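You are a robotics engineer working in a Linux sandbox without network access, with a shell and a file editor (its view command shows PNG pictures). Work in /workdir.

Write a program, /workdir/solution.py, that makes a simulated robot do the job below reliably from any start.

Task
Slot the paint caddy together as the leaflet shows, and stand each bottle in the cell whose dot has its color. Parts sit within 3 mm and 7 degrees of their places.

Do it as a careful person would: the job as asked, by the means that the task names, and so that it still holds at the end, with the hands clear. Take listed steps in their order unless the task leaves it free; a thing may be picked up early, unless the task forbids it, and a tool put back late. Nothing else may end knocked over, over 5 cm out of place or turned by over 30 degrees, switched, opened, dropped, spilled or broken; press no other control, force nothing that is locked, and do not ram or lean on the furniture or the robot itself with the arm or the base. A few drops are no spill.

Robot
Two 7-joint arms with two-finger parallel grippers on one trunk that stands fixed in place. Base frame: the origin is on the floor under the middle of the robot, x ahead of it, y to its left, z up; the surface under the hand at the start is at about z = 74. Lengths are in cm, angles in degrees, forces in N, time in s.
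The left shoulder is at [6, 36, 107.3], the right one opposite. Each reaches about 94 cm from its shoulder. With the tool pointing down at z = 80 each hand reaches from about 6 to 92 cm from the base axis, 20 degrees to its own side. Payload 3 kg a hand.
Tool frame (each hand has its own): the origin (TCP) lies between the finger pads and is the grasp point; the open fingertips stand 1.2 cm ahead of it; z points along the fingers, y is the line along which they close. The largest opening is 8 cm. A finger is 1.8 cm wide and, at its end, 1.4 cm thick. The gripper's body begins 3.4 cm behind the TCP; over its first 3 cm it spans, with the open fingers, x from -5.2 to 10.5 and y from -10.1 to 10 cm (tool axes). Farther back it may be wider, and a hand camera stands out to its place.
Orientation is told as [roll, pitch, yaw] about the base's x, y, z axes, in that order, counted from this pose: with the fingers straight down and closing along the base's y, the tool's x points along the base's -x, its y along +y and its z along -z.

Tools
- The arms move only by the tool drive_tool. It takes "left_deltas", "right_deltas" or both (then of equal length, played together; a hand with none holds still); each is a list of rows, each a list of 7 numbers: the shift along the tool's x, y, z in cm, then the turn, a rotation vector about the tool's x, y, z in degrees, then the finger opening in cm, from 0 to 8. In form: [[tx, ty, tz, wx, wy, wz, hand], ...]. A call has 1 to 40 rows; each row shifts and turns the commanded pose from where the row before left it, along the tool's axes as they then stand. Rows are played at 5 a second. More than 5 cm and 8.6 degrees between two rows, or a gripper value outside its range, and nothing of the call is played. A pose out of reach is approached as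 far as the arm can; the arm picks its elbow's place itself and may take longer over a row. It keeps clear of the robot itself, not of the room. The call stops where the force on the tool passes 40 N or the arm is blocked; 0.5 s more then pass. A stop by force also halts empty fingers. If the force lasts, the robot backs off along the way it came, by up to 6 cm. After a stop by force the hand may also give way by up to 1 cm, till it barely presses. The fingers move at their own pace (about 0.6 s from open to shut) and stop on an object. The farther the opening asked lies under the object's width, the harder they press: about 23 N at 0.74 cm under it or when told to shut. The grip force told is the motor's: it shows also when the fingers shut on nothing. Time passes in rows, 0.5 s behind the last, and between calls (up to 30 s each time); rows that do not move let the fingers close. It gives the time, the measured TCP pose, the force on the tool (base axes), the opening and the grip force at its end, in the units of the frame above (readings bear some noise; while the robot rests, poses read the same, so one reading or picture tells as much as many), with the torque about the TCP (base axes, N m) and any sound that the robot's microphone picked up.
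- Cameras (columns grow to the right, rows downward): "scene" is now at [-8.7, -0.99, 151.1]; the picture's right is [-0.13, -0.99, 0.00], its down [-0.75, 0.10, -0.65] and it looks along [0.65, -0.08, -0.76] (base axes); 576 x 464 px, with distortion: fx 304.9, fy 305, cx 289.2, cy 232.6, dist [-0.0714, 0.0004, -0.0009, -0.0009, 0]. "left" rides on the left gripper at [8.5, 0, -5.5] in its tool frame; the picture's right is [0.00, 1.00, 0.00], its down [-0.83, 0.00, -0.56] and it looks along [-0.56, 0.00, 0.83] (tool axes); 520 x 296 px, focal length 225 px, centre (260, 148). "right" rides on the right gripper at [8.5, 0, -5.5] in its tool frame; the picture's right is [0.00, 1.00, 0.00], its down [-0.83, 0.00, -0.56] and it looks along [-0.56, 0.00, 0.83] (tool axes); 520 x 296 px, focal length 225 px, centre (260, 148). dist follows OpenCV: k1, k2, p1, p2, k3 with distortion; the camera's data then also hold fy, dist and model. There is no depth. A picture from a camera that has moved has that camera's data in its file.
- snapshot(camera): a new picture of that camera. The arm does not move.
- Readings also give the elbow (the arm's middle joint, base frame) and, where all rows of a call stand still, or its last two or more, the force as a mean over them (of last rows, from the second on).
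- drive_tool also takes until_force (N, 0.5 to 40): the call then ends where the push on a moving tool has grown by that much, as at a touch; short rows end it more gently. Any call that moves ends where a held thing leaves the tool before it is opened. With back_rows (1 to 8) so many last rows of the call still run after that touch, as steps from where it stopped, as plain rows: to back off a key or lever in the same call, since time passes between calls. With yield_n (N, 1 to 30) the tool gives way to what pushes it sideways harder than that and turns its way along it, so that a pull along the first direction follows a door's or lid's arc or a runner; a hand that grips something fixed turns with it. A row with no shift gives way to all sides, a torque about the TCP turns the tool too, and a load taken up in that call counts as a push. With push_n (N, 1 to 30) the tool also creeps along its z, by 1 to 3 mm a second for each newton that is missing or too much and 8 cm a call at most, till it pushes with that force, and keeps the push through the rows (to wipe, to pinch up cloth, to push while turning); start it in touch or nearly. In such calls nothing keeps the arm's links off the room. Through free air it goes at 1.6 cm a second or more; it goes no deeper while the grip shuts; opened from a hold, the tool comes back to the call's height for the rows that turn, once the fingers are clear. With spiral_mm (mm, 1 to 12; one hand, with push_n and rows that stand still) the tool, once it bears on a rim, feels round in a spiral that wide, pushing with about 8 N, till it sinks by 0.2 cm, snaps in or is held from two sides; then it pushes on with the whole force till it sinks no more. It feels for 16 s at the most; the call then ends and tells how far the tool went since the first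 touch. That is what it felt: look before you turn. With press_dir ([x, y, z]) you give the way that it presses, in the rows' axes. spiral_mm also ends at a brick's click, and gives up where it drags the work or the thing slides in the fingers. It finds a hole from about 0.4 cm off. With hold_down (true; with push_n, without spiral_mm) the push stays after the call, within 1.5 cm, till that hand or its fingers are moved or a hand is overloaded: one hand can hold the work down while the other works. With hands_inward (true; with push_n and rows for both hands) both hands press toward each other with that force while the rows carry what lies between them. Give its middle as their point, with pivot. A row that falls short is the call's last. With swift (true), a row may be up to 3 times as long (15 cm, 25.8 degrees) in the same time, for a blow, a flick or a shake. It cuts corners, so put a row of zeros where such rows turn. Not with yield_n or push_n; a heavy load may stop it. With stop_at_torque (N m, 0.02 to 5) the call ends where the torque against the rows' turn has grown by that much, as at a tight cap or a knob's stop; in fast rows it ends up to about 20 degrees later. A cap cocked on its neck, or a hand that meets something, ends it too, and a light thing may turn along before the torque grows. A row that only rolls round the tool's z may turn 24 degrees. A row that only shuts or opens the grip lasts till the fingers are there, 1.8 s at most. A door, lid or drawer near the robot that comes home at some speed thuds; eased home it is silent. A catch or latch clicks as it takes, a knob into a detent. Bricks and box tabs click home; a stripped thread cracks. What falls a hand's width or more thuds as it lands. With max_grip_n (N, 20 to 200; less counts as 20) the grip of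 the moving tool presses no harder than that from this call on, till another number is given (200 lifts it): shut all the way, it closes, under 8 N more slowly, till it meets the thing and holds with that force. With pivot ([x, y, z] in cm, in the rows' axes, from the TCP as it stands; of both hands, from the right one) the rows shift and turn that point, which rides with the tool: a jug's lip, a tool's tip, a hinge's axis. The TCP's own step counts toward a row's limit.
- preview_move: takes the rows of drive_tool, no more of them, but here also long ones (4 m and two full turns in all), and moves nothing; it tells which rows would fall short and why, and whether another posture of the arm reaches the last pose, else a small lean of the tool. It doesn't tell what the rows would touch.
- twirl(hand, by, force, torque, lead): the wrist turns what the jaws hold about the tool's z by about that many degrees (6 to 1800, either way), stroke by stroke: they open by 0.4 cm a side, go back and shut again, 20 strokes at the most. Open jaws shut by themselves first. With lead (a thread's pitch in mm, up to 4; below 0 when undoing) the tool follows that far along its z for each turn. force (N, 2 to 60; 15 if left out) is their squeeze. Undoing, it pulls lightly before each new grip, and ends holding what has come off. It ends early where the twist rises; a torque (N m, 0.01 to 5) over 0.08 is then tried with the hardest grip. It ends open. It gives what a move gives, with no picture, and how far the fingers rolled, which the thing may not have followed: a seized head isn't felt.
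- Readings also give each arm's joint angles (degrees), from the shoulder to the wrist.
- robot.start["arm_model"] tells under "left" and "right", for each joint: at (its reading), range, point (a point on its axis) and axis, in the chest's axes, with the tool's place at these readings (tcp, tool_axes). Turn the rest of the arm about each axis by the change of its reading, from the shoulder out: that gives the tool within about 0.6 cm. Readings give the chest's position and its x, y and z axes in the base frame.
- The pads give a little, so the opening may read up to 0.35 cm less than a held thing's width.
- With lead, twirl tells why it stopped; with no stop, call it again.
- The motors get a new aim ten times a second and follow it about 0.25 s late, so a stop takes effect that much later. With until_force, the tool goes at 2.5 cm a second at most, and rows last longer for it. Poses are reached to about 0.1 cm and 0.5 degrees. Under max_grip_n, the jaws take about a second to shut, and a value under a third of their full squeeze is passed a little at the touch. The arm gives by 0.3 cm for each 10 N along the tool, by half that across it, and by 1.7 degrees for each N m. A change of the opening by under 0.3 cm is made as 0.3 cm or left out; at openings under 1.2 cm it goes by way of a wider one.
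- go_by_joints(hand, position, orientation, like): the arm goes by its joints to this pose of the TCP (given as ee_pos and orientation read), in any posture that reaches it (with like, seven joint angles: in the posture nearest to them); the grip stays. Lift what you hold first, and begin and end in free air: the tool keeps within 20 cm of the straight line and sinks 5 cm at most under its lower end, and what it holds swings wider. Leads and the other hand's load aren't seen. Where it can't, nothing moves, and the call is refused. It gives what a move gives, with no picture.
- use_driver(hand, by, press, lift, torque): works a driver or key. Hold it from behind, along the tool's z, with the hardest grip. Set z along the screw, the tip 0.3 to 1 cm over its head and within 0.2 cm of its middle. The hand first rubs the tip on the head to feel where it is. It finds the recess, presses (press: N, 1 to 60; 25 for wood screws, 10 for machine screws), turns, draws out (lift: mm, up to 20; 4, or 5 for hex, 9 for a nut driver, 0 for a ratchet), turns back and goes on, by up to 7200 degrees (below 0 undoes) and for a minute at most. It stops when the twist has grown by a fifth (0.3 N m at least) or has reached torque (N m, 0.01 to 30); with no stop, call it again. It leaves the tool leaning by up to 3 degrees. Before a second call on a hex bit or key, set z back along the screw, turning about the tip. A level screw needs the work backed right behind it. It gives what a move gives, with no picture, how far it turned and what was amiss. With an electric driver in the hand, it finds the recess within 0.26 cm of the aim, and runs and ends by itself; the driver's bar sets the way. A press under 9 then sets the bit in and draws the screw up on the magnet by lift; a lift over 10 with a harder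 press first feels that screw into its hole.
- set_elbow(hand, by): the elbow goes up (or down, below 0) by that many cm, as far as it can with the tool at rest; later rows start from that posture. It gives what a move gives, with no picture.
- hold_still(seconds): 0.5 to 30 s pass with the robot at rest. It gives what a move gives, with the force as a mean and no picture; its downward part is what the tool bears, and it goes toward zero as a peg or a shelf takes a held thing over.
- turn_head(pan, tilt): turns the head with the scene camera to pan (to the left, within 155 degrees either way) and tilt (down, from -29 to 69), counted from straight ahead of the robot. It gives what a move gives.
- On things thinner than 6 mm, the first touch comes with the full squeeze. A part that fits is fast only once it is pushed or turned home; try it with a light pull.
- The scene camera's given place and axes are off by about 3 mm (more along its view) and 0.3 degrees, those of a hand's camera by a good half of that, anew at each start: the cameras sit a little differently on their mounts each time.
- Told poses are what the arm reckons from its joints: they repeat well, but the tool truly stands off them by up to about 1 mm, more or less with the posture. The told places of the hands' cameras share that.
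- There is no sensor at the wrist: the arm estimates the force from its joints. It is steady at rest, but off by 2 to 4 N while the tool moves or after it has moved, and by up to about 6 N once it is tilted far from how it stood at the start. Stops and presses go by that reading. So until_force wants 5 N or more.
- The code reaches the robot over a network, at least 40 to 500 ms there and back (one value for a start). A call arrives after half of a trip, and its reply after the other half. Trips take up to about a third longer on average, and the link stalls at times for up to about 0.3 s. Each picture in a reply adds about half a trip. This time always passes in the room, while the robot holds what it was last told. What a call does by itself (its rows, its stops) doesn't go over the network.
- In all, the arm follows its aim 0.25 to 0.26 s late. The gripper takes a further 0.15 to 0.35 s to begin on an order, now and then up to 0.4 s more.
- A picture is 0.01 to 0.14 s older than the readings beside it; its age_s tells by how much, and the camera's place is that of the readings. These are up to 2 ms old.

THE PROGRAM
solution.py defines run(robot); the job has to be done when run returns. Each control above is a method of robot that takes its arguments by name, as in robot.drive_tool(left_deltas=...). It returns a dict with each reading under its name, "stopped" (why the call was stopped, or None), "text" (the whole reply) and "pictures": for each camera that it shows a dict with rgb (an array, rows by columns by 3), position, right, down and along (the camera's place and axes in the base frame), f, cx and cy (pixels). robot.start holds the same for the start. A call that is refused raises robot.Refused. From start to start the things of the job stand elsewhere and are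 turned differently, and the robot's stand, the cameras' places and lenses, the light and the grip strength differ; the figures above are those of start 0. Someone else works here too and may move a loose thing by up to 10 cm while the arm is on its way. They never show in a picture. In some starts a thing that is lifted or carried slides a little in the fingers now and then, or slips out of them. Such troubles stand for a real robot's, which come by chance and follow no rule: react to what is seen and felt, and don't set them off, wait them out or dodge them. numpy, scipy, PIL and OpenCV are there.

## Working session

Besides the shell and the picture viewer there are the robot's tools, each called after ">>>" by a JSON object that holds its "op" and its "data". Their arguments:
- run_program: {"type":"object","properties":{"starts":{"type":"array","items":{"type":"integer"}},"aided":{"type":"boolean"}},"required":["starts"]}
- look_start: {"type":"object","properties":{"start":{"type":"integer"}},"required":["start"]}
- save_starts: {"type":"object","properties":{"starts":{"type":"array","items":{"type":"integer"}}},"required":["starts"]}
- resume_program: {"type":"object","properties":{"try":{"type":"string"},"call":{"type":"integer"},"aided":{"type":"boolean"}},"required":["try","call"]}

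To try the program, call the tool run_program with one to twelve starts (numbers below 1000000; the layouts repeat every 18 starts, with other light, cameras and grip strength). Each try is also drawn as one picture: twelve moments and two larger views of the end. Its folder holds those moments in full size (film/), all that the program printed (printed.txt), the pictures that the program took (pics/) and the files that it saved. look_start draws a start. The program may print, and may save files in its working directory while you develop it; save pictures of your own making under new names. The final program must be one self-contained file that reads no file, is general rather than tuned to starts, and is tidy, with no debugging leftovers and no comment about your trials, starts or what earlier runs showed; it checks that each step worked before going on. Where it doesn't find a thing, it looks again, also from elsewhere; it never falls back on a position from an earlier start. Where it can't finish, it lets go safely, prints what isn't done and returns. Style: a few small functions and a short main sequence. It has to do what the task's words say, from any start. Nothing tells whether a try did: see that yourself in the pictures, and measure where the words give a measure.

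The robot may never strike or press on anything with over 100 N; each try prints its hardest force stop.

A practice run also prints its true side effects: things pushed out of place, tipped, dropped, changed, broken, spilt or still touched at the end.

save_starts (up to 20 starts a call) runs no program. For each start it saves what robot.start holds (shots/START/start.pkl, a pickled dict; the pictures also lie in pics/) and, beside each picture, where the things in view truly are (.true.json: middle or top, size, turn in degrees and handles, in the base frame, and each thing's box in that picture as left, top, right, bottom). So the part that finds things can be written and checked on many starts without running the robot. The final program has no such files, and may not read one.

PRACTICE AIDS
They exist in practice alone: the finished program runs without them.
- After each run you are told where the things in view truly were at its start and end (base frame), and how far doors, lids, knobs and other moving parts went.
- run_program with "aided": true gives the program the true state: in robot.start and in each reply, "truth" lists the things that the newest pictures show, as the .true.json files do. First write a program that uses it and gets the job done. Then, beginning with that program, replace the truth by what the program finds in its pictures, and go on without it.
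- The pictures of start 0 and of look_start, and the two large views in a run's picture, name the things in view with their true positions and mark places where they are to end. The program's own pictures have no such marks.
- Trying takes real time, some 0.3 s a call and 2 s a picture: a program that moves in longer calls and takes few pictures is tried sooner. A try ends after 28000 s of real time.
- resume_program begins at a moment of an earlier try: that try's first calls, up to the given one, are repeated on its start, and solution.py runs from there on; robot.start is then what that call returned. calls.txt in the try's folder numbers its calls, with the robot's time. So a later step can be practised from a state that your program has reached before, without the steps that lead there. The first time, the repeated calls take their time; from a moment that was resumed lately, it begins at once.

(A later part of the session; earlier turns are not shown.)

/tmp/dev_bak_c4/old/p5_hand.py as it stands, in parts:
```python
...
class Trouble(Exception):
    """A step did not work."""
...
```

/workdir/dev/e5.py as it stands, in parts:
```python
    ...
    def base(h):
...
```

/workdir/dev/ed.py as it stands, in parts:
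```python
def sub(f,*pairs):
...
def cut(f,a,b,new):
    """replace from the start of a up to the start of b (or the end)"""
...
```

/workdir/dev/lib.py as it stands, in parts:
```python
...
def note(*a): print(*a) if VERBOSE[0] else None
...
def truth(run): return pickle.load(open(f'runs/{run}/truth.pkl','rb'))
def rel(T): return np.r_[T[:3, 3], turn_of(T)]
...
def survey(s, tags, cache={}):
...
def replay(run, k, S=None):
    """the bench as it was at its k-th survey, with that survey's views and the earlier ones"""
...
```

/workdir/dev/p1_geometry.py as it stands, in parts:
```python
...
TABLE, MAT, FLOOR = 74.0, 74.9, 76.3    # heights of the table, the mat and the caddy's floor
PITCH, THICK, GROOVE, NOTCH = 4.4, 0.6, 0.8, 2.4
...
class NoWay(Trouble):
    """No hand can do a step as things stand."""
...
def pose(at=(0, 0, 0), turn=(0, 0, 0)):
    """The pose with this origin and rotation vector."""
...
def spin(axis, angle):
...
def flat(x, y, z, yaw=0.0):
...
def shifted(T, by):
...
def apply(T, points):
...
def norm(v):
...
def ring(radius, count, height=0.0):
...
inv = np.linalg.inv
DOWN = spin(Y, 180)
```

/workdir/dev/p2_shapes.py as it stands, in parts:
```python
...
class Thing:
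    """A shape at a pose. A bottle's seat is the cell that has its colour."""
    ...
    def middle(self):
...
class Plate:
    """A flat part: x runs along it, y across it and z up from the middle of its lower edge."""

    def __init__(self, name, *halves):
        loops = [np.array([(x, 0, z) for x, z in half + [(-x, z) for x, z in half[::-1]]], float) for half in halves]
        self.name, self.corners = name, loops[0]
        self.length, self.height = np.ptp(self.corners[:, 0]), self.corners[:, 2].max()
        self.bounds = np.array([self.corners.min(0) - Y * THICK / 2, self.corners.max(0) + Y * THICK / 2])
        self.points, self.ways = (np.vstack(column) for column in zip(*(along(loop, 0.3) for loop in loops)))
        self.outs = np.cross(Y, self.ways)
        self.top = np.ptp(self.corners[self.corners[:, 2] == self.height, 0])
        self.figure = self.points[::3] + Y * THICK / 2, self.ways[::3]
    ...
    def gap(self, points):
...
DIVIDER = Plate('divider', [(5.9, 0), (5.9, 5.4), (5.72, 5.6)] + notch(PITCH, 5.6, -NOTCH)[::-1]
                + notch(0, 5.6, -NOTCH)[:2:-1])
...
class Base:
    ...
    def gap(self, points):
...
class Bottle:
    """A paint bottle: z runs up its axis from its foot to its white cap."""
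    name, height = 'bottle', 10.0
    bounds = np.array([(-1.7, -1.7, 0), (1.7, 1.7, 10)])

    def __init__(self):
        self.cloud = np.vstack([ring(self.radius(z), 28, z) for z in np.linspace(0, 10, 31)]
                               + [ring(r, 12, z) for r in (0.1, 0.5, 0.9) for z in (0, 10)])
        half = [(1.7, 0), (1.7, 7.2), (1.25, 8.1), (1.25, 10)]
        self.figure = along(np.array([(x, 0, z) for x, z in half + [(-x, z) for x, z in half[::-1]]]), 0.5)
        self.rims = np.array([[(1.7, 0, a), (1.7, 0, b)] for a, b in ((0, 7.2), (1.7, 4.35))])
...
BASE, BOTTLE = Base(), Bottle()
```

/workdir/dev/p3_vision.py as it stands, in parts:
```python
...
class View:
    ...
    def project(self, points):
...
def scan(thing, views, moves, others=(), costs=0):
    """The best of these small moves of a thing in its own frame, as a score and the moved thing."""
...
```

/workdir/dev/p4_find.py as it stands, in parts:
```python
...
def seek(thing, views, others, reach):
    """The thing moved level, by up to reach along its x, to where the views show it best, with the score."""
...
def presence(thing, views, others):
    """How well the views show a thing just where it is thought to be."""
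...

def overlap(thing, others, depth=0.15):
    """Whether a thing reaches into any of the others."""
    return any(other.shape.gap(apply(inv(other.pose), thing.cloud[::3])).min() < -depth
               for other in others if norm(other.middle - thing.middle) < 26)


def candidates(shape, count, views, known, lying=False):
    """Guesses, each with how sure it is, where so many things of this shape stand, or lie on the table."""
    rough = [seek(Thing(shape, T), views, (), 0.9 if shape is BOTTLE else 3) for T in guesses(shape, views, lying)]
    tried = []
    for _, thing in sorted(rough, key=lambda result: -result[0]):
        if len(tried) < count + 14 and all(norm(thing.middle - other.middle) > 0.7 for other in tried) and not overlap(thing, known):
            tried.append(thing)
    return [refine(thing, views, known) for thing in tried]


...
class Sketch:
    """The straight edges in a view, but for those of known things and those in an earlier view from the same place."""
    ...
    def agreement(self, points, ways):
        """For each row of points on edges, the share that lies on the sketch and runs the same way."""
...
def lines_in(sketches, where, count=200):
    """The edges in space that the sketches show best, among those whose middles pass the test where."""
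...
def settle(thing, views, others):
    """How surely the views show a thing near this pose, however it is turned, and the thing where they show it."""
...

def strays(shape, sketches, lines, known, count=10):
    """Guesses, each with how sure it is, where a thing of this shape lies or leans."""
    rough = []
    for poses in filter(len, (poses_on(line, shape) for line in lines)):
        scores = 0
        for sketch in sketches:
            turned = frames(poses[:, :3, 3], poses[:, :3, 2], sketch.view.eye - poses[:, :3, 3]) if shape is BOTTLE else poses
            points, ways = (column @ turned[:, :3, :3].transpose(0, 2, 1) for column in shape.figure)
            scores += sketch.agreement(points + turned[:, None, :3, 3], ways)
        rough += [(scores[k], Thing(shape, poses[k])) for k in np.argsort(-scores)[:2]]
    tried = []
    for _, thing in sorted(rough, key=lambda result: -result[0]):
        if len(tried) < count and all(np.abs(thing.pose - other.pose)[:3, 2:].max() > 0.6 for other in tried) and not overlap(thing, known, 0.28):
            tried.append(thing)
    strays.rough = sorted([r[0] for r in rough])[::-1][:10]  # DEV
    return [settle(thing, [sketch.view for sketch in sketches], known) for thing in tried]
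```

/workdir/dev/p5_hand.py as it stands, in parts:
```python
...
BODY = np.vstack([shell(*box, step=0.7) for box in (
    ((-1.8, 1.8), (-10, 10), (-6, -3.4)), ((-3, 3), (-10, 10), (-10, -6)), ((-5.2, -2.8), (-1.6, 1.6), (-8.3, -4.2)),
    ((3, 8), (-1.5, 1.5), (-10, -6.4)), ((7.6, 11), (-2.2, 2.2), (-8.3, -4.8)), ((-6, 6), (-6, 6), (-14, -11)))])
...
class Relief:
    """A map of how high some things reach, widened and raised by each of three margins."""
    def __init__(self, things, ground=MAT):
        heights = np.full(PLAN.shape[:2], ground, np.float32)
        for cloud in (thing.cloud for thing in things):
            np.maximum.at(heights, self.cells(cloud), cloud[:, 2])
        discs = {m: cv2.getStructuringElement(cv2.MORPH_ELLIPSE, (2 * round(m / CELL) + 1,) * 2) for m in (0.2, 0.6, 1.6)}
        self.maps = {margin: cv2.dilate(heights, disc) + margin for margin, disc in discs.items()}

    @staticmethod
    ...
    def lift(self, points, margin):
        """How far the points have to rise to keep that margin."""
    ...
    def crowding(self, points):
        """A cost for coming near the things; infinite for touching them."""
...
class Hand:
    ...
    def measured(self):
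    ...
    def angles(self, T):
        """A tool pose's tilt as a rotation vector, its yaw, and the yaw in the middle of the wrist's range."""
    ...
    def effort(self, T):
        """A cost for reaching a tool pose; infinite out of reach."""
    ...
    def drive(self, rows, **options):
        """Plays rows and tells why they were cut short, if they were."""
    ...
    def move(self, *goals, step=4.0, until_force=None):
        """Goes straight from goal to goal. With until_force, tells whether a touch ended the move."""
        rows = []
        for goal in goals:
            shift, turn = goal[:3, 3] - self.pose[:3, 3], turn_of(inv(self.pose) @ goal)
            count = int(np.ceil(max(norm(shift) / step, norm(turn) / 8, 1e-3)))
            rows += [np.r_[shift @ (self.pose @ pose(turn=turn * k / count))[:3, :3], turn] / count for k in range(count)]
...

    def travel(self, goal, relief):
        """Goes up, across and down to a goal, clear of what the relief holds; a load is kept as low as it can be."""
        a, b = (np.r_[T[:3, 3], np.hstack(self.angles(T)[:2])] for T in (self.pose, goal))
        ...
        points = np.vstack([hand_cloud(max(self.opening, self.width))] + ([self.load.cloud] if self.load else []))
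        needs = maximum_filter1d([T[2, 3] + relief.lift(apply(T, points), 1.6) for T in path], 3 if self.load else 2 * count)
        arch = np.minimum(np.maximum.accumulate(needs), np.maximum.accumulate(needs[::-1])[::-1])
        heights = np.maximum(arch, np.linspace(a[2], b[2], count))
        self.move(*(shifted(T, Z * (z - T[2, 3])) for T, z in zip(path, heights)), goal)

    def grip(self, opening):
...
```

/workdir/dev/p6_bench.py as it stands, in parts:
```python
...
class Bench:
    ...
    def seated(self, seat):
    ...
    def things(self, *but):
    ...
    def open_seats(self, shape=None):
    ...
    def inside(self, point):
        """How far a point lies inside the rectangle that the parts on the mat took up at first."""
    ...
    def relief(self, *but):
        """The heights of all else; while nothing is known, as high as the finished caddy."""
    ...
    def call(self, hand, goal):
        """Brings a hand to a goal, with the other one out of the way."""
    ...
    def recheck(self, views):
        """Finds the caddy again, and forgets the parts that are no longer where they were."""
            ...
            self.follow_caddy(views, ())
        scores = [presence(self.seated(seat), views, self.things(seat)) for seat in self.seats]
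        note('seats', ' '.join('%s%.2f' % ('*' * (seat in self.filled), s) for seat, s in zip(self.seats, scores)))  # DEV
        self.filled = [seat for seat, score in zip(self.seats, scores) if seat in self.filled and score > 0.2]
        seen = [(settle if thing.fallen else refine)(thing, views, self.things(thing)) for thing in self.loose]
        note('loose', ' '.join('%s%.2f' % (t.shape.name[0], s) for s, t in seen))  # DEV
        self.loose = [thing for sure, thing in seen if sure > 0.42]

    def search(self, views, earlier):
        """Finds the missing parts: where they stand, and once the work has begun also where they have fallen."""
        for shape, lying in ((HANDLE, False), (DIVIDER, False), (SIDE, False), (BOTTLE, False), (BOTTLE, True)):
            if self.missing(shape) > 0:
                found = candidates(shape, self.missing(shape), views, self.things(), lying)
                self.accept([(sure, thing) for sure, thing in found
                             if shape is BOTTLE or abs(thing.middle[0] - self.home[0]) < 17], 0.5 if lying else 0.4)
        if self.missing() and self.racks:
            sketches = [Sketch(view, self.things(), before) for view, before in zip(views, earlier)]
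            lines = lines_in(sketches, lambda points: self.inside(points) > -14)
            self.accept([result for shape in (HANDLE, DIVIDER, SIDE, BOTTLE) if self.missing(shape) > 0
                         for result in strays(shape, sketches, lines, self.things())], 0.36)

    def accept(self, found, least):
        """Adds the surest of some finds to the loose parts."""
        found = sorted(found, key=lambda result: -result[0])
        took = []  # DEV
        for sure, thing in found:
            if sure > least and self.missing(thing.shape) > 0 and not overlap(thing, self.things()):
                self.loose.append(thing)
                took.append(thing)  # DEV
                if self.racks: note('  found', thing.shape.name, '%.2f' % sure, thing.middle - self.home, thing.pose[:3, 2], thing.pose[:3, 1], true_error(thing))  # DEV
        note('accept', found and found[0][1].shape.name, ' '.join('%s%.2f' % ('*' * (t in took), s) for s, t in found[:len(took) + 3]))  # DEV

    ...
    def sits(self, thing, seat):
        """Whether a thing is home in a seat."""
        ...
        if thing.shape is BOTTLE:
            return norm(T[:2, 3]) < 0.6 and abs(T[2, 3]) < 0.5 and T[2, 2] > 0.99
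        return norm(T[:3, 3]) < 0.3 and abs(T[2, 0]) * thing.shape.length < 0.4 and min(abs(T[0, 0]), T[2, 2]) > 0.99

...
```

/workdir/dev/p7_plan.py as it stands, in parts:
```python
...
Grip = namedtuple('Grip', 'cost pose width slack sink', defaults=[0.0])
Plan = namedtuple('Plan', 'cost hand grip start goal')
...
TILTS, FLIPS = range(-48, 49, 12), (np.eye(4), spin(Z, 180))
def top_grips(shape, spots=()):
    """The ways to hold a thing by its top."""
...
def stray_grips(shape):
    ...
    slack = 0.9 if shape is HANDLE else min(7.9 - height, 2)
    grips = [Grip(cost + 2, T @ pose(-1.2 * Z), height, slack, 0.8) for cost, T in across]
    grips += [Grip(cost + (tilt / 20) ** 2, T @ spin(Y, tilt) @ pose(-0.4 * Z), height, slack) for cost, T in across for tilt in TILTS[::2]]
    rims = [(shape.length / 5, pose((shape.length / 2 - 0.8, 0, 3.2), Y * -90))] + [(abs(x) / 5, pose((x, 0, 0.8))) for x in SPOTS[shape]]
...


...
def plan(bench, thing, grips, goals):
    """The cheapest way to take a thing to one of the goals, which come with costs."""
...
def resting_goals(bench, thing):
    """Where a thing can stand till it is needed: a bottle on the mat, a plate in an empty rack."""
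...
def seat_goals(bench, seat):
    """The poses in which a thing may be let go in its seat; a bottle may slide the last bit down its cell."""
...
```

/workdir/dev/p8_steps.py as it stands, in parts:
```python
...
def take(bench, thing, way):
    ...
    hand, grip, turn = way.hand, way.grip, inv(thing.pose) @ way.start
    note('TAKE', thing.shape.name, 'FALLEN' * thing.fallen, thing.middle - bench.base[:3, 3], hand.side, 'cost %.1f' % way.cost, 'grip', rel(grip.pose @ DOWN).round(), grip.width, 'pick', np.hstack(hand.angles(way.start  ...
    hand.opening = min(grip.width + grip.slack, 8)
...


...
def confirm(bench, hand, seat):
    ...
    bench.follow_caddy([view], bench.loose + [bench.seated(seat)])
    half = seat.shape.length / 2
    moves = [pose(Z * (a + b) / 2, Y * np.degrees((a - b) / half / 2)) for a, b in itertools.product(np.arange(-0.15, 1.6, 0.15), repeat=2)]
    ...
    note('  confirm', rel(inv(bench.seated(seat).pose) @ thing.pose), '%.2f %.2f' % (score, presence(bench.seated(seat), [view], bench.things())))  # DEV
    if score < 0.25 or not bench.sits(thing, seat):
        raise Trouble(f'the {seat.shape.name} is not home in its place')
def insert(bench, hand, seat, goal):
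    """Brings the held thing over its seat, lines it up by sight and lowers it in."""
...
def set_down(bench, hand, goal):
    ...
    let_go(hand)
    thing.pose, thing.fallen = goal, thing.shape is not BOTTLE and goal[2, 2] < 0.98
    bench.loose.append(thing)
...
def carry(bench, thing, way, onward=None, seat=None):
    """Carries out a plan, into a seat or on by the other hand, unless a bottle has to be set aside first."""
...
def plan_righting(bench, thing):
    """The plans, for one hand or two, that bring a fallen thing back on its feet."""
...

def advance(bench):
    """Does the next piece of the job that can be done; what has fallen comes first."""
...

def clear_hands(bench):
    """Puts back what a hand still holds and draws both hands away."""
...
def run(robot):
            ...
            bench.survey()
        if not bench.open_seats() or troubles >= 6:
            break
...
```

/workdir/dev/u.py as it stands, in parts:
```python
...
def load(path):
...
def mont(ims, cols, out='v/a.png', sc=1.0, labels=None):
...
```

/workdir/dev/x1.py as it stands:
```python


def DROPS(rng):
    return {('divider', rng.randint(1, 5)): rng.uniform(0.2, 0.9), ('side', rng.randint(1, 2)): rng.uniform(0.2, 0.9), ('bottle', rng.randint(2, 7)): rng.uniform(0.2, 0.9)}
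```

```bash
cd /workdir && grep -v -E "caddy \[|track|paints|grip \[" runs/014_start41/notes.txt | tail -48 | cut -c1-170
```

```text
[39 78] accept bottle *0.62 0.59 0.40 0.35
[41 109]   seen [-0.02 -0.02  0.15  0.   -0.   -0.  ] 0.68 err [-0.01 -0.06  0.02] tilt 0
[50 124]   down 0 True left 0.03
[54 130]   seen [ 0.05  0.01  0.04  0.    0.   -0.  ] 0.64 
[63 145]   down 0 True left 0.04
[68 156]   seen [ 0.04  0.   -0.01 -0.    0.    0.16] 0.64 err [-0.03 -0.04  0.06] tilt 0
[79 172]   push [0 0 0] True left 0.03 [-3.1, -2.5, 2.2]
[83 176]   confirm [ 0.   -0.    0.07  0.   -0.73  0.  ] 0.54 0.54
[85 180]   seen [ 0.03 -0.01 -0.   -0.   -0.   -0.06] 0.66 err [-0.02 -0.07  0.05] tilt 0
[96 196]   push [0 0 0] True left 0.05 [-1.4, -1.3, 3.2]
[100 200]   confirm [ 0.  0.  0.  0. -0.  0.] 0.66 0.66
[102 204]   seen [ 0.04  0.01 -0.03 -0.   -0.    0.09] 0.57 err [-0.04 -0.04  0.05] tilt 0
[113 219]   push [0 0 0] True left 0.01 [-1.2, -1.6, 3.5]
[117 224]   confirm [ 0.    0.    0.07 -0.   -0.73 -0.  ] 0.59 0.60
[119 228]   seen [ 0.04  0.02 -0.05 -0.   -0.   -0.29] 0.58 err [-0.03 -0.03  0.04] tilt 0
[124 235] TROUBLE the divider slipped out of the fingers
[150 282] seats *0.60 *0.61 *0.60 0.18 0.13 0.04 0.10 0.03 0.06 0.10 0.14 0.13 0.14 0.08 0.14 0.14 0.16 0.14 0.07
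[150 282] loose h0.63 d0.54 d0.54 s0.67 s0.72 b0.73 b0.71 b0.69 b0.70 b0.66 b0.62 b0.48 b0.60 b0.67 b0.70
[150 282]   found divider 0.53 [-7.61 23.31  1.31] [-0.  0.  1.] [-0.  1. -0.] err [-0.09 -0.01  0.06] tilt 0
[150 282] accept divider *0.53 0.27 0.22 0.21
[153 296]   seen [ 0.04  0.   -0.03  0.    0.   -0.3 ] 0.59 err [-0.05 -0.    0.03] tilt 0
[164 311]   push [0 0 0] True left 0.01 [-2.8, -2.5, 3.4]
[168 316]   confirm [ 0.  0.  0.  0.  0. -0.] 0.57 0.59
[170 319]   seen [ 0.05 -0.03 -0.02 -0.   -0.    0.02] 0.54 err [-0.01 -0.04  0.04] tilt 0
[176 326] FORCED DROP 0.47710855190178303 [59.35, 6.61, 83.72]
[176 329] TROUBLE the divider slipped out of the fingers
[202 374] seats *0.61 *0.60 *0.59 *0.63 0.12 0.08 0.10 0.06 0.09 0.10 0.17 0.14 0.10 0.09 0.14 0.15 0.20 0.12 0.08
[202 374] loose h0.60 d0.54 s0.66 s0.73 b0.72 b0.70 b0.64 b0.64 b0.62 b0.55 b0.46 b0.59 b0.65 b0.67
[202 374] accept divider 0.26 0.24 0.19
[202 374]   found divider 0.66 [ 3.1  14.55 -0.22] [-0.02 -0.94  0.34] [-0.01  0.34  0.94] err [-0.08 -0.06  0.13] tilt 69
[202 374] accept divider *0.66 0.65 0.65 0.40
[205 394]   seen [ 0.01 -0.   -0.03 -0.   -0.   -0.46] 0.56 err [-0.04 -0.04  0.05] tilt 0
[216 409]   push [0 0 0] True left 0.01 [-1.7, -2.9, 3.0]
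[220 414]   confirm [ 0.    0.    0.08 -0.   -0.73  0.  ] 0.58 0.58
[220 414] TROUBLE no divider can be reached
[246 459] seats *0.59 *0.61 *0.56 *0.57 *0.54 0.09 0.10 0.06 0.07 0.10 0.16 0.14 0.11 0.08 0.16 0.12 0.18 0.13 0.08
[246 459] loose h0.63 s0.67 s0.73 b0.69 b0.67 b0.61 b0.59 b0.57 b0.54 b0.45 b0.55 b0.66 b0.65 d0.66
[246 459] TROUBLE no divider can be reached
[272 510] seats *0.60 *0.62 *0.57 *0.56 *0.52 0.10 0.10 0.06 0.07 0.10 0.17 0.14 0.10 0.10 0.16 0.12 0.20 0.12 0.07
[272 510] loose h0.62 s0.67 s0.72 b0.70 b0.66 b0.63 b0.66 b0.60 b0.56 b0.44 b0.59 b0.64 b0.66 d0.66
[272 510] TROUBLE no divider can be reached
[298 560] seats *0.60 *0.62 *0.56 *0.57 *0.53 0.10 0.10 0.06 0.06 0.10 0.17 0.15 0.11 0.08 0.15 0.13 0.19 0.12 0.07
[298 560] loose h0.64 s0.67 s0.72 b0.68 b0.68 b0.69 b0.63 b0.60 b0.62 b0.43 b0.57 b0.68 b0.68 d0.66
[298 560] TROUBLE no divider can be reached
[324 611] seats *0.62 *0.62 *0.56 *0.58 *0.53 0.10 0.11 0.06 0.07 0.09 0.17 0.14 0.10 0.09 0.15 0.12 0.18 0.11 0.07
[324 611] loose h0.63 s0.68 s0.71 b0.72 b0.68 b0.63 b0.64 b0.61 b0.57 b0.43 b0.55 b0.65 b0.70 d0.66
[325 616] OPEN 14
[325 616] wall 304 cpu 72
```

```bash
cd /workdir && grep -v -E "caddy \[|track|paints|grip \[|seats|loose" runs/014_start45/notes.txt | sed -n 9,28p | cut -c1-190; echo;  grep -v -E "caddy \[|track|paints|grip \[|seats|loose" runs/014_start49/notes.txt | sed -n 10,24p | cut -c1-190; echo; grep -v -E "caddy \[|track|paints|grip \[|seats|loose|seen|confirm" runs/014_start36/notes.txt | sed -n 18,48p | cut -c1-170; sed -n '/^122 /,/^125 /p' runs/014_start41/moves.txt | cut -c1-260
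```

```text
[41 113]   seen [ 0.01  0.14 -0.05 -0.    0.   -0.21] 0.61 err [-0.06  0.07  0.03] tilt 0
[47 121] FORCED DROP 0.7507594229884016 [62.22, -15.94, 83.77]
[47 125] TROUBLE the divider slipped out of the fingers
[73 180] accept divider 0.25 0.23 0.23
[73 180]   found bottle 0.77 [  1.44 -45.99   2.57] [0. 0. 1.] [ 0.  1. -0.] err [-0.2   0.17 -0.05] tilt 0
[73 180]   found bottle 0.76 [  1.41 -45.94   2.67] [0. 0. 1.] [ 0.  1. -0.] err [-0.23  0.22  0.06] tilt 0
[73 180] accept bottle *0.77 *0.76 0.53 0.36 0.34
[73 180]   found divider 0.54 [-1.62 -6.93  0.29] [ 0.01 -1.    0.  ] [-0.  0.  1.] err [-0.07  0.03  0.07] tilt 90
[73 180] accept divider *0.54 0.36 0.24 0.24
[77 203]   seen [ 0.04 -0.02 -0.03 -0.22 -0.48 -0.19] 0.63 err [-0.05  0.06  0.06] tilt 90
[84 220]   PASS [  -5.    0.    5.   -0.   -0. -180.] [ 54.  -7.  81.  16.  58. 140.] [-39.  22.   0. -30.] seen [-0.02  0.   -0.    0.02  0.04 -0.  ] 0.75 err [-0.07 -0.04 -0.02] tilt 45
[95 251]   down 0 True left -0.10
[99 256]   seen [ 0.   -0.08  0.    0.   -0.    0.15] 0.61 err [-0.08 -0.13  0.01] tilt 0
[110 276]   push [0 0 0] False left -0.30 [-0.9, -0.4, 4.3]
[114 282]   confirm [ 0.    0.    0.08 -0.    0.73 -0.  ] 0.63 0.61
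[114 282]  (most recent call last):
  File "solution.py", line 1460, in run
    _run(Spy(robot))
    ~~~~^^^^^^^^^^^^
  File "solution.py", line 1381, in run

[53 127]   push [0 0 0] True left 0.32 [0.4, 1.1, 0.4]
[59 133]   push [0 0 0] False left -0.30 [-1.1, -0.1, 3.3]
[63 137]   confirm [ 0.    0.    0.08 -0.    0.73  0.  ] 0.62 0.62
[65 145]   seen [ 0.03  0.03  0.06 -0.   -0.   -0.1 ] 0.59 err [0.11 0.05 0.05] tilt 0
[71 152] FORCED DROP 0.6901283146519829 [58.87, 0.27, 84.56]
[71 158] TROUBLE the divider slipped out of the fingers
[97 207] accept divider 0.18 0.18 0.17
[97 207]   found bottle 0.76 [-10.58  -8.85   4.03] [-0. -0.  1.] [-0.  1.  0.] err [ 0.02 -0.08 -0.04] tilt 0
[97 207]   found bottle 0.52 [ -3.05 -23.76   3.97] [-0. -0.  1.] [0. 1. 0.] 
[97 207] accept bottle *0.76 *0.52 0.37 0.27 0.24
[97 207]   found divider 0.63 [-2.31  0.24  3.26] [0. 0. 1.] [ 0.75 -0.66 -0.  ] err [ 0.1   0.01 -0.01] tilt 0
[97 207] accept divider *0.63 0.63 0.53 0.36
[102 235]   seen [-0.12 -0.03  0.03 -0.26  0.34 -0.07] 0.67 err [0.16 0.1  0.01] tilt 0
[111 252]   down 0 True left 0.06
[113 255]  (most recent call last):

[164 330] accept divider 0.20 0.18 0.16
[164 330] accept divider 0.32 0.31 0.31
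[178 370]   push [0 0 0] True left 1.38 [0.3, 0.1, 2.2]
[184 376]   push [0 0 0] True left 1.34 [0.0, 0.5, 2.0]
[190 381]   push [0.   0.07 0.  ] True left 1.29 [0.7, -0.4, 2.1]
[196 386]   push [ 0.   -0.07  0.  ] True left 1.47 [-0.4, 0.1, 1.7]
[202 391]   push [0.12 0.   0.  ] True left 1.30 [0.4, -0.6, 1.2]
[208 397]   push [-0.12  0.    0.  ] True left 1.37 [-0.2, -0.4, 0.5]
[210 398] TROUBLE the divider does not go into its place
[217 409]   down 0 True left -0.03
[242 455] accept divider 0.24 0.24 0.23
[242 455] accept divider 0.18 0.18 0.16
[264 513] accept divider 0.20 0.20 0.19
[264 513] accept divider 0.30 0.30 0.29
[278 555]   push [0 0 0] True left 1.38 [-0.7, -0.7, 1.8]
[284 561]   push [0 0 0] True left 1.39 [-1.1, -1.1, 1.2]
[290 566]   push [0.   0.07 0.  ] True left 1.25 [-1.0, -0.8, 0.4]
[296 571]   push [ 0.   -0.07  0.  ] True left 1.37 [-1.3, 0.0, 1.6]
[302 576]   push [0.12 0.   0.  ] True left 1.32 [-0.9, -0.8, 1.1]
[308 582]   push [-0.12  0.    0.  ] True left 1.40 [-1.3, -1.8, 1.3]
[310 583] TROUBLE the divider does not go into its place
[317 594]   down 0 True left -0.02
[342 640] accept divider 0.23 0.21 0.21
[342 640] accept divider 0.24 0.24 0.21
[364 698] accept divider 0.19 0.18 0.18
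[364 698] accept divider 0.29 0.27 0.27
[378 740]   push [0 0 0] True left 1.28 [-1.4, -0.5, 2.0]
[384 745]   push [0 0 0] True left 1.32 [-1.0, 0.1, 1.9]
[390 750]   push [0.   0.07 0.  ] True left 1.35 [-1.3, 0.4, 1.6]
[396 755]   push [ 0.   -0.07  0.  ] True left 1.38 [-2.1, 0.7, 2.0]
[402 760]   push [0.12 0.   0.  ] True left 1.34 [-1.8, -0.9, 1.5]
122 232.8 drive l [51.67, 23.05, 79.76] [-0.2, -0.3, 0.0] F [-2.2, -1.6, 0.7] w 0.56 22.9 E [ 24  33 134]  
124 234.7 drive l [51.65, 23.13, 81.74] [-0.2, -0.3, 0.0] F [-2.3, -2.1, -1.3] w 0.0 18.7 E [ 23  33 135]  stopped in row 6 (left hand): the held thing left the tool; the commanded pose is now the measured one
125 236.2 drive l [51.65, 23.13, 81.74] [-0.2, -0.3, 0.0] F [-2.0, -2.1, -2.0] w 0.8 0.1 E [ 23  33 135]  
```

```bash
cd /workdir && grep -E "FORCED|TROUBLE|found" runs/014_start36/notes.txt | head -8 | cut -c1-170; python3 - <<'E'
import sys; sys.path.insert(0,'dev')
from lib import *
b,V,E=replay('014_start36',1)
print(b.d['n'],[ (t['name'],t['centre'],t['tilt']) for t in b.truth.values() if 'divider' in t['name']])
ims=[]
for k in (0,1,2,3,4,5):
    v=V[k]; c=v.project(np.array([[54.5,4.3,78]]))[0].astype(int); x=np.clip(c[0]-110,0,300); y=np.clip(c[1]-75,0,146)
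    ims.append(np.clip(v.rgb[y:y+150,x:x+220]*(120/v.rgb.mean()),0,255).astype(np.uint8))
mont(ims,3,sc=2.2)
E
```

```text
[116 223] FORCED DROP 0.8954792235184152 [54.29, 6.64, 83.66]
[116 227] TROUBLE the divider slipped out of the fingers
[210 398] TROUBLE the divider does not go into its place
[310 583] TROUBLE the divider does not go into its place
[410 767] TROUBLE the divider does not go into its place
[531 979] TROUBLE the divider does not go into its place
[631 1160] TROUBLE the divider does not go into its place
142 [('short caddy divider', [54.3, -6.6, 78.3], 0), ('short caddy divider', [54.3, -11.0, 78.3], 0), ('short caddy divider', [54.4, 1.8, 78.3], 9), ('short caddy divider', [54.3, -2.2, 78.3], 0), ('short caddy divider', [46.7, 27.5, 77.7], 0), ('short caddy divider', [54.3, 4.6, 77.8], 58)]
```

View /workdir/v/a.png

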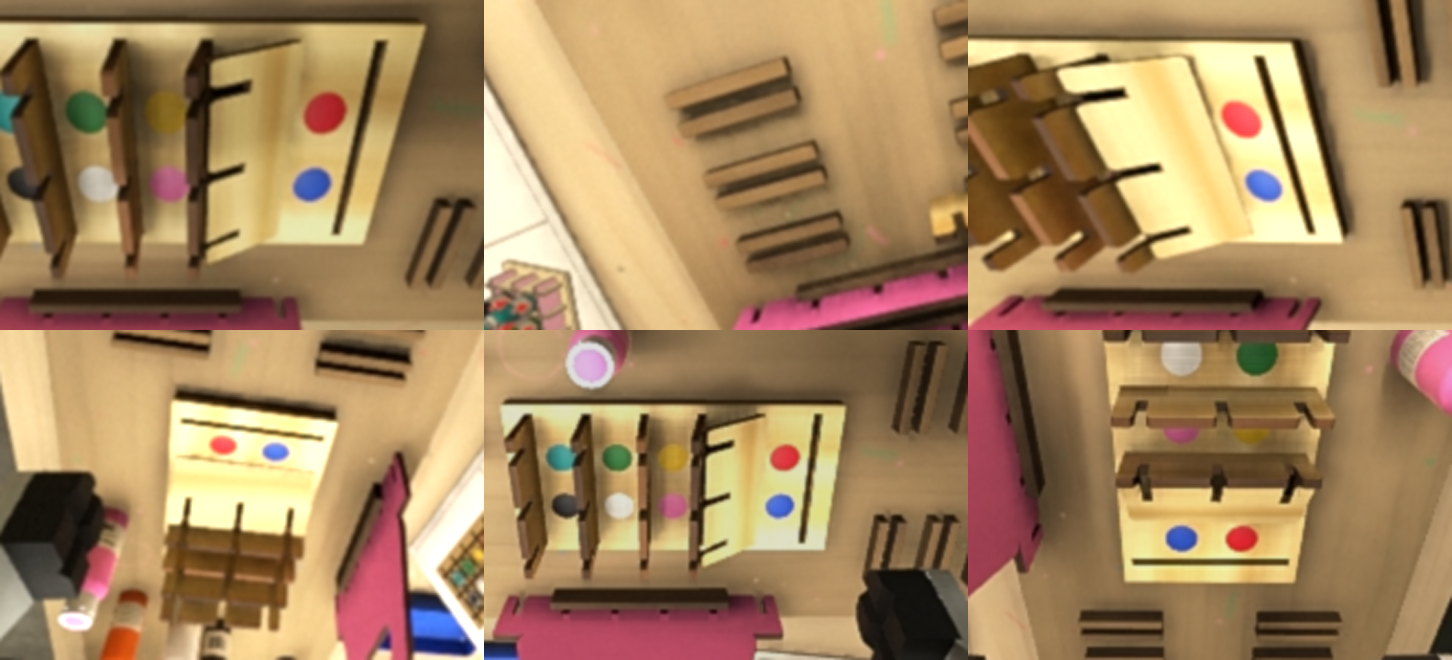

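```bash
cd /workdir && cat > dev/t_s2.py <<'E'
import sys; sys.path.insert(0,'dev')
from lib import *
b,V,E=replay('014_start36',1)
b.recheck(V)
for s in b.filled:
    sure,t=settle(b.seated(s),V,b.things(s)); print('%.2f'%sure,rel(inv(b.seated(s).pose)@t.pose))
T=pose((54.3,4.6,77.8),X*58)@pose(-2.8*Z)
th=Thing(DIVIDER,T); sure,t=settle(th,V,b.things()); print('true',sure,t.middle,rel(inv(T)@t.pose),presence(t,V,b.things()),overlap(t,b.things(),0.28))
sk=[Sketch(v,b.things(),e) for v,e in zip(V,E)]
L=lines_in(sk,lambda p:b.inside(p)>-14); print(len(L))
for k,l in enumerate(L):
    if np.abs(DIVIDER.gap(apply(inv(t.pose),l))).max()<0.4: print(k,apply(inv(t.pose),l).ravel())
print('agree',[round(float(s.agreement(apply(t.pose@f,DIVIDER.figure[0])[None],(DIVIDER.figure[1]@(t.pose@f)[:3,:3].T)[None])[0]),2) for f in FLIPS for s in sk])
R=strays(DIVIDER,sk,L,b.things()); print(np.array(strays.rough))
for s,x in R: print('  %.2f'%s,x.middle,x.pose[:3,2])
ims=[]
for k in (0,2,3,4,5,6):
    v=V[k]; c=v.project(np.array([[54.5,4.3,78]]))[0].astype(int); x=np.clip(c[0]-110,0,300); y=np.clip(c[1]-75,0,146)
    ims.append(np.clip(v.rgb*0.6+norm(sk[k].image)[...,None]*(0,200,0),0,255)[y:y+150,x:x+220].astype(np.uint8))
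mont(ims,3,sc=2.)
E
python3 dev/t_s2.py
```

```text
  caddy [-0.02  0.05  0.08 -0.08 -0.13  0.08] 0.64 n 9415
seats *0.62 *0.65 *0.60 *0.38 0.08 0.01 0.09 0.02 0.06 0.10 0.10 0.16 0.10 0.07 0.13 0.09 0.18 0.11 0.07
loose h0.63 d0.54 s0.69 s0.73 b0.77 b0.79 b0.74 b0.72 b0.70 b0.71 b0.74 b0.65 b0.53 b0.66
0.64 [-0.02  0.06 -0.02  0.19  0.23  0.35]
0.65 [ 0.03  0.01 -0.04 -0.11 -0.08  0.06]
0.61 [-0.02  0.06  0.08  0.73 -0.07 -0.19]
0.39 [ 0.15 -0.2   0.15  0.85 -1.62 -0.84]
true 0.547094514939689 [54.19  4.39 78.01] [-0.07  0.05  0.29 -0.29 -0.69 -0.85] 0.6110874892355176 True
200
12 [-5.83  0.14  0.29 -5.9   0.26  5.28]
17 [4.09 0.42 5.35 4.21 0.06 3.23]
25 [-5.84  0.23  0.27 -5.93  0.48  3.51]
28 [-4.63  0.39  5.36 -4.63  0.29  3.33]
73 [0.78 0.13 5.66 3.71 0.15 5.61]
82 [1.97 0.13 5.6  4.1  0.14 5.55]
129 [-3.65  0.5   5.6  -0.6   0.49  5.55]
141 [6.02 0.2  4.94 5.92 0.3  1.17]
agree [0.12, 0.0, 0.28, 0.25, 0.18, 0.0, 0.01, 0.01, 0.0, 0.0, 0.05, 0.0, 0.17, 0.19, 0.1, 0.01, 0.04, 0.0, 0.0, 0.0]
[1.02 0.99 0.98 0.97 0.85 0.85 0.84 0.83 0.82 0.81]
  0.22 [79.72 13.74 88.4 ] [ 0.49  0.81 -0.33]
  0.16 [82.11 12.03 86.32] [ 0.51  0.79 -0.34]
  0.22 [79.37 13.99 88.68] [ 0.49  0.8  -0.33]
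  0.24 [81.55 11.61 86.61] [ 0.52  0.78 -0.35]
  0.02 [53.46  3.02 82.17] [-1.    0.01  0.02]
  0.26 [53.37 -0.65 79.28] [-0.    0.74  0.67]
  0.32 [74.45 26.52 76.83] [-0.66  0.07  0.75]
  0.14 [53.35  4.23 83.01] [-1.    0.08 -0.04]
  0.06 [53.85  3.05 82.16] [1.   0.03 0.03]
  0.15 [75.14 17.06 80.65] [ 0.51 -0.03  0.86]
```

```bash
cd /workdir
python3 - <<'E'
import sys; sys.path.insert(0,'dev')
from ed import *
cut('p4_find.py','def overlap(','def candidates','''def overlap(thing, others):
    """Whether a good part of a thing lies in any of the others."""
    return any(np.mean(other.shape.gap(apply(inv(other.pose), thing.cloud[::7])) < 0.05) > 0.12
               for other in others if norm(other.middle - thing.middle) < 26)


''')
sub('p4_find.py',("not overlap(thing, known, 0.28)","not overlap(thing, known)"),("lines, known, count=10)","lines, known, count=16)"))
sub('p5_hand.py',("norm(turn) / 8, 1e-3","norm(turn) / max(2 * step, 3), 1e-3"),
("""        needs = maximum_filter1d([T[2, 3] + relief.lift(apply(T, points), 1.6) for T in path], 3 if self.load else 2 * count)
""","""        needs = [T[2, 3] + relief.lift(apply(T, points), 1.6) for T in path]
        needs = maximum_filter1d(needs, 3) + 0.8 if self.load else np.full(count, max(needs))
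"""),
("zip(path, heights)), goal)","zip(path, heights)), goal, step=self.load.shape.pace if self.load else 4)"),
("a load is kept as low as it can be.","a load goes low and slowly."),
("""        self.maps = {margin: cv2.dilate(heights, disc) + margin for margin, disc in discs.items()}
""","""        self.maps = {margin: cv2.dilate(heights, disc) + margin for margin, disc in discs.items()}
"""))
sub('p2_shapes.py',('''up from the middle of its lower edge."""
''','''up from the middle of its lower edge."""
    pace = 1.0
'''),("name, height = 'bottle', 10.0","name, height, pace = 'bottle', 10.0, 2.5"))
cut('p6_bench.py',"        scores = [presence(","    def search",'''        seen = [(settle if thing.fallen else refine)(thing, views, self.things(thing)) for thing in self.loose]
        note('loose', ' '.join('%s%.2f' % (t.shape.name[0], s) for s, t in seen))  # DEV
        self.loose = [thing for sure, thing in seen if sure > 0.34]
        seen = {seat: self.in_seat(seat, views) for seat in self.filled}
        note('seats', ' '.join('%s%.2f' % ('' if self.sits(t, seat) else '!' + str(rel(inv(self.seated(seat).pose) @ t.pose)), s) for seat, (s, t) in seen.items()))  # DEV
        for seat, (sure, thing) in seen.items():
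            if sure < 0.22:
                self.filled.remove(seat)
            elif not self.sits(thing, seat) and not self.locked(seat):
                self.filled.remove(seat)
                self.loose.append(Thing(thing.shape, thing.pose, fallen=True))

    def in_seat(self, seat, views):
        """How surely the views show a part in or just over a seat, and the part where they show it."""
        if seat.shape is BOTTLE:
            return seek(self.seated(seat), views, self.things(seat), 0.3)
        rises, leans = np.arange(0, 1.7, 0.2), range(-9, 10, 3) if seat.shape is DIVIDER else [0]
        moves = [pose(Z * (a + b) / 2, (lean, np.degrees((a - b) / seat.shape.length), 0))
                 for a, b, lean in itertools.product(rises, rises, leans)]
        costs = np.array([0.08 * T[2, 3] + 0.2 * abs(T[2, 1]) for T in moves])
        return scan(self.seated(seat), views, np.array(moves), self.things(seat), costs)

    def locked(self, seat):
        """Whether other parts in the caddy keep this one from being taken out."""
        return any(other.shape is not DIVIDER and (seat.shape is DIVIDER or other.shape is BOTTLE) for other in self.filled)

''')
sub('p6_bench.py',("lambda points: self.inside(points) > -14)","lambda points: (self.inside(points) > -14)\n                             & (points[:, 2] - MAT < np.maximum(18 + 3 * self.inside(points), 4)))"),
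("min(abs(T[0, 0]), T[2, 2]) > 0.99","min(abs(T[0, 0]), T[2, 2]) > 0.996"),
("norm(T[:2, 3]) < 0.6 and","norm(T[:2, 3]) < 1 and"))
cut('p8_steps.py',"    half = seat.shape.length / 2","    if score < 0.25 or","""    score, thing = bench.in_seat(seat, [view])
    note('  confirm', rel(inv(bench.seated(seat).pose) @ thing.pose), '%.2f' % score)  # DEV
""")
sub('p8_steps.py',("'FALLEN' * thing.fallen","'FALLEN' * bool(thing.fallen)"),
("thing.pose, thing.fallen = goal, thing.shape is not BOTTLE and goal[2, 2] < 0.98","thing.pose, thing.fallen = goal, goal[2, 3] > MAT + 2 or (thing.shape is not BOTTLE and goal[2, 2] < 0.98)"))
sub('p7_plan.py',("""    grips = [Grip(cost + 2, T @ pose(-1.2 * Z), height, slack, 0.8) for cost, T in across]
""","""    grips = [Grip(cost + 2 + abs(roll) / 4, T @ spin(X, roll) @ pose(Z * (height * abs(roll) / 115 - 1.25)), height, 0.9, 0.8)
             for cost, T in across for roll in (0, 6, -6, 12, -12)]
"""))
open('dev/p7_plan.py','a').write('''

def plan_drag(bench, thing):
    """Plans for a fingertip to draw a thing that cannot be gripped where it lies into the open."""
    others = bench.things(thing)
    raised, room = Relief(others, TABLE - 2), Relief(others)
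    near = cKDTree(np.vstack([other.cloud[::5] for other in others if other.middle[2] + other.shape.height / 2 > thing.cloud[:, 2].min()])[:, :2])
    spot = thing.shape.height * 0.4 * Z if thing.shape is not DIVIDER else 2.4 * Z
    cloud, centre, best = thing.cloud[::3], apply(thing.pose, spot), Plan(np.inf, None, None, None, None)
    top = thing.cloud[norm((thing.cloud - centre)[:, :2]) < 1.4, 2].max()
    give, before = max(raised.lift(cloud, 0.2), 0.2) + 0.15, np.minimum(near.query(cloud[:, :2])[0], 8).mean()
    for way in ring(1, 24):
        path = list(itertools.takewhile(lambda by: raised.lift(cloud + by, 0.2) < give and bench.inside(centre + by) > 2,
                                        np.arange(1, 22)[:, None] * way))
        for k, by in enumerate(path):
            gain = np.minimum(near.query((cloud + by)[:, :2])[0], 8).mean() - before
            cost = k / 10 - 3 * gain + 6 * (raised.lift(cloud + by, 0.2) > -0.5)
            if gain > 0.3 and cost < best.cost:
                for hand, yaw, tilt in itertools.product(bench.hands, range(0, 360, 30), (0, 20)):
                    tips = flat(*centre[:2], top + 0.1, yaw) @ spin(Y, -tilt) @ DOWN @ pose(-1.2 * Z - X * 0.9 * (tilt > 0))
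                    extra = tilt / 10 + max(hand.effort(T) for T in (tips, shifted(tips, by))) / 4
                    if cost + extra < best.cost:
                        points = apply(tips, BODY)
                        extra += max(room.crowding(points + share * by - share * Z * (top - MAT - THICK) * (thing.shape is not BOTTLE)) for share in np.linspace(0, 1, 6))
                        best = min(best, Plan(cost + extra, hand, None, tips, shifted(tips, by)), key=cost_of)
    if best.hand is None:
        raise NoWay(f'the {thing.shape.name} cannot be drawn into the open')
    return best
''')
cut('p8_steps.py',"def advance(","def clear_hands",'''def put_right(bench, thing):
    carry(bench, thing, *plan_righting(bench, thing))


def clear_round(bench, thing):
    """Moves the standing plate or bottle that is nearest to a fallen thing away from it."""
    def distance(other):
        return norm((other.cloud - thing.middle)[:, :2]).min()

    seats = {bench.seated(seat): seat for seat in bench.filled if seat.shape is DIVIDER and not bench.locked(seat)}
    standing = [other for other in bench.loose if other.pose[2, 2] > 0.97 and other is not thing] + list(seats)
    for other in sorted((other for other in standing if distance(other) < 9), key=distance):
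        places = {T.tobytes(): (cost, T, None) for cost, T in resting_goals(bench, other)}
        if other.shape is DIVIDER:
            places |= {T.tobytes(): (cost, T, seat) for seat in bench.open_seats(DIVIDER) for cost, T in seat_goals(bench, seat)}
        goals = [(cost, T) for cost, T, _ in places.values() if distance(Thing(other.shape, T)) > 9.5]
        if other in seats:
            bench.filled.remove(seats[other])
            bench.loose.append(other)
        try:
            way = plan(bench, other, top_grips(other.shape), goals)
        except NoWay:
            if other in seats:
                bench.filled.append(seats[other])
                bench.loose.remove(other)
            continue
        note('CLEAR')  # DEV
        return carry(bench, other, way, seat=places[way.goal.tobytes()][2])
    raise NoWay(f'nothing round the {thing.shape.name} can be moved')


def drag(bench, thing):
    """Presses the shut fingers on a fallen thing and draws it into the open."""
    way = plan_drag(bench, thing)
    hand, by = way.hand, (way.goal - way.start)[:3, 3]
    note('DRAG', thing.shape.name, thing.middle - bench.base[:3, 3], 'by', by, hand.side, np.hstack(hand.angles(way.start)[:2]).round())  # DEV
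    hand.opening = 0
    bench.call(hand, shifted(way.start, Z * 2))
    if not hand.move(shifted(way.start, Z * -1), step=0.3, until_force=5):
        raise Trouble(f'the {thing.shape.name} is not where it was')
    count, axes = int(norm(by) / 0.5), hand.pose[:3, :3]
    hand.drive([np.r_[by @ axes / count, 0, 0, 0]] * count, push_n=5, press_dir=list(-Z @ axes))
    note('  dragged', hand.measured[:3, 3] - way.goal[:3, 3], hand.reply[hand.side + '_force'], hand.reply['stopped'])  # DEV
    hand.pose = hand.measured
    hand.move(shifted(hand.pose, Z * 4))
    hand.opening = 8


def advance(bench):
    """Does the next piece of the job that can be done; what has fallen comes first."""
    fallen = sorted((thing for thing in bench.loose if thing.fallen), key=lambda thing: thing.pose[2, 2] > 0.97)
    for remedy, thing in itertools.product((put_right, clear_round, drag), fallen):
        with suppress(NoWay):
            remedy(bench, thing)
            return bench.survey()
    seat = bench.open_seats()[0]
    due = [thing for thing in bench.loose if thing.shape is seat.shape and (thing.shape is not BOTTLE or thing.seat)]
    due.sort(key=lambda thing: (not thing.upright, norm((thing.middle - bench.base[:3, 3]) * (0.5, 1, 0))))
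    for thing in due:
        with suppress(NoWay):
            if not thing.upright:
                return put_right(bench, thing)
            way = plan(bench, thing, top_grips(thing.shape), seat_goals(bench, thing.seat or seat))
            return carry(bench, thing, way, seat=thing.seat or seat)
    for thing in due:
        thing.fallen = True
    raise Trouble(f'no {seat.shape.name} can be {"reached" if due else "found"}')


''')
sub('p8_steps.py',("troubles >= 6","troubles >= 8"))
E
cat > dev/t_s3.py <<'E'
import sys; sys.path.insert(0,'dev')
from lib import *
for run,k in (('014_start36',1),('014_start41',3)):
    b,V,E=replay(run,k); t=time.time()
    b.recheck(V); b.search(V,E); print('%.1fs'%(time.time()-t))
    for th in b.loose:
        if th.fallen:
            for f in (plan_righting,plan_drag):
                t=time.time()
                try:
                    P=f(b,th)
                    if f is plan_drag: print('drag',P.hand.side,'%.1f'%P.cost,(P.goal-P.start)[:3,3],np.hstack(P.hand.angles(P.start)[:2]).round())
                    else:
                        for w in P: print('  ',w.hand.side,'%.1f'%w.cost,rel(w.grip.pose).round(1),w.grip.width,w.grip.sink,'from',np.hstack(w.hand.angles(w.start@w.grip.pose)[:2]).round())
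                except NoWay as e: print('  ',e)
                print(th.shape.name,th.middle,'%.1fs'%(time.time()-t))
E
python3 dev/t_s3.py
```

```text
  caddy [-0.02  0.05  0.08 -0.08 -0.13  0.08] 0.64 n 9415
loose h0.63 d0.54 s0.69 s0.73 b0.77 b0.79 b0.74 b0.72 b0.70 b0.71 b0.74 b0.65 b0.53 b0.66
seats 0.62 0.65 0.60 ![0.   0.   0.1  9.   0.97 0.  ]0.50
accept divider 0.24 0.22 0.20
  found divider 0.57 [0.13 4.56 1.72] [-0.   -0.84  0.54] [0.02 0.54 0.84] 
accept divider *0.57 0.32 0.17 0.16
15.7s
   no hand can pick the fallen divider up
divider [54.29  1.7  78.44] 0.8s
drag left -18.4 [-15.71   6.51   0.  ] [ -0.   0.   0. -90.]
divider [54.29  1.7  78.44] 1.6s
   no hand can pick the fallen divider up
divider [54.2   4.41 78.  ] 0.5s
drag left -17.4 [-14.87   1.96   0.  ] [ -0.   0.   0. -90.]
divider [54.2   4.41 78.  ] 1.3s
  caddy [-0.03  0.03  0.01  0.07 -0.21  0.17] 0.71 n 10165
loose h0.63 s0.67 s0.73 b0.69 b0.67 b0.61 b0.59 b0.57 b0.54 b0.45 b0.55 b0.66 b0.65 d0.66
seats 0.55 0.58 0.56 0.57 0.54
2.7s
   no hand can pick the fallen divider up
divider [62.5  14.25 76.15] 0.5s
drag right -11.2 [-17.85  -2.35   0.  ] [ 0. -0.  0. 90.]
divider [62.5  14.25 76.15] 0.4s
```

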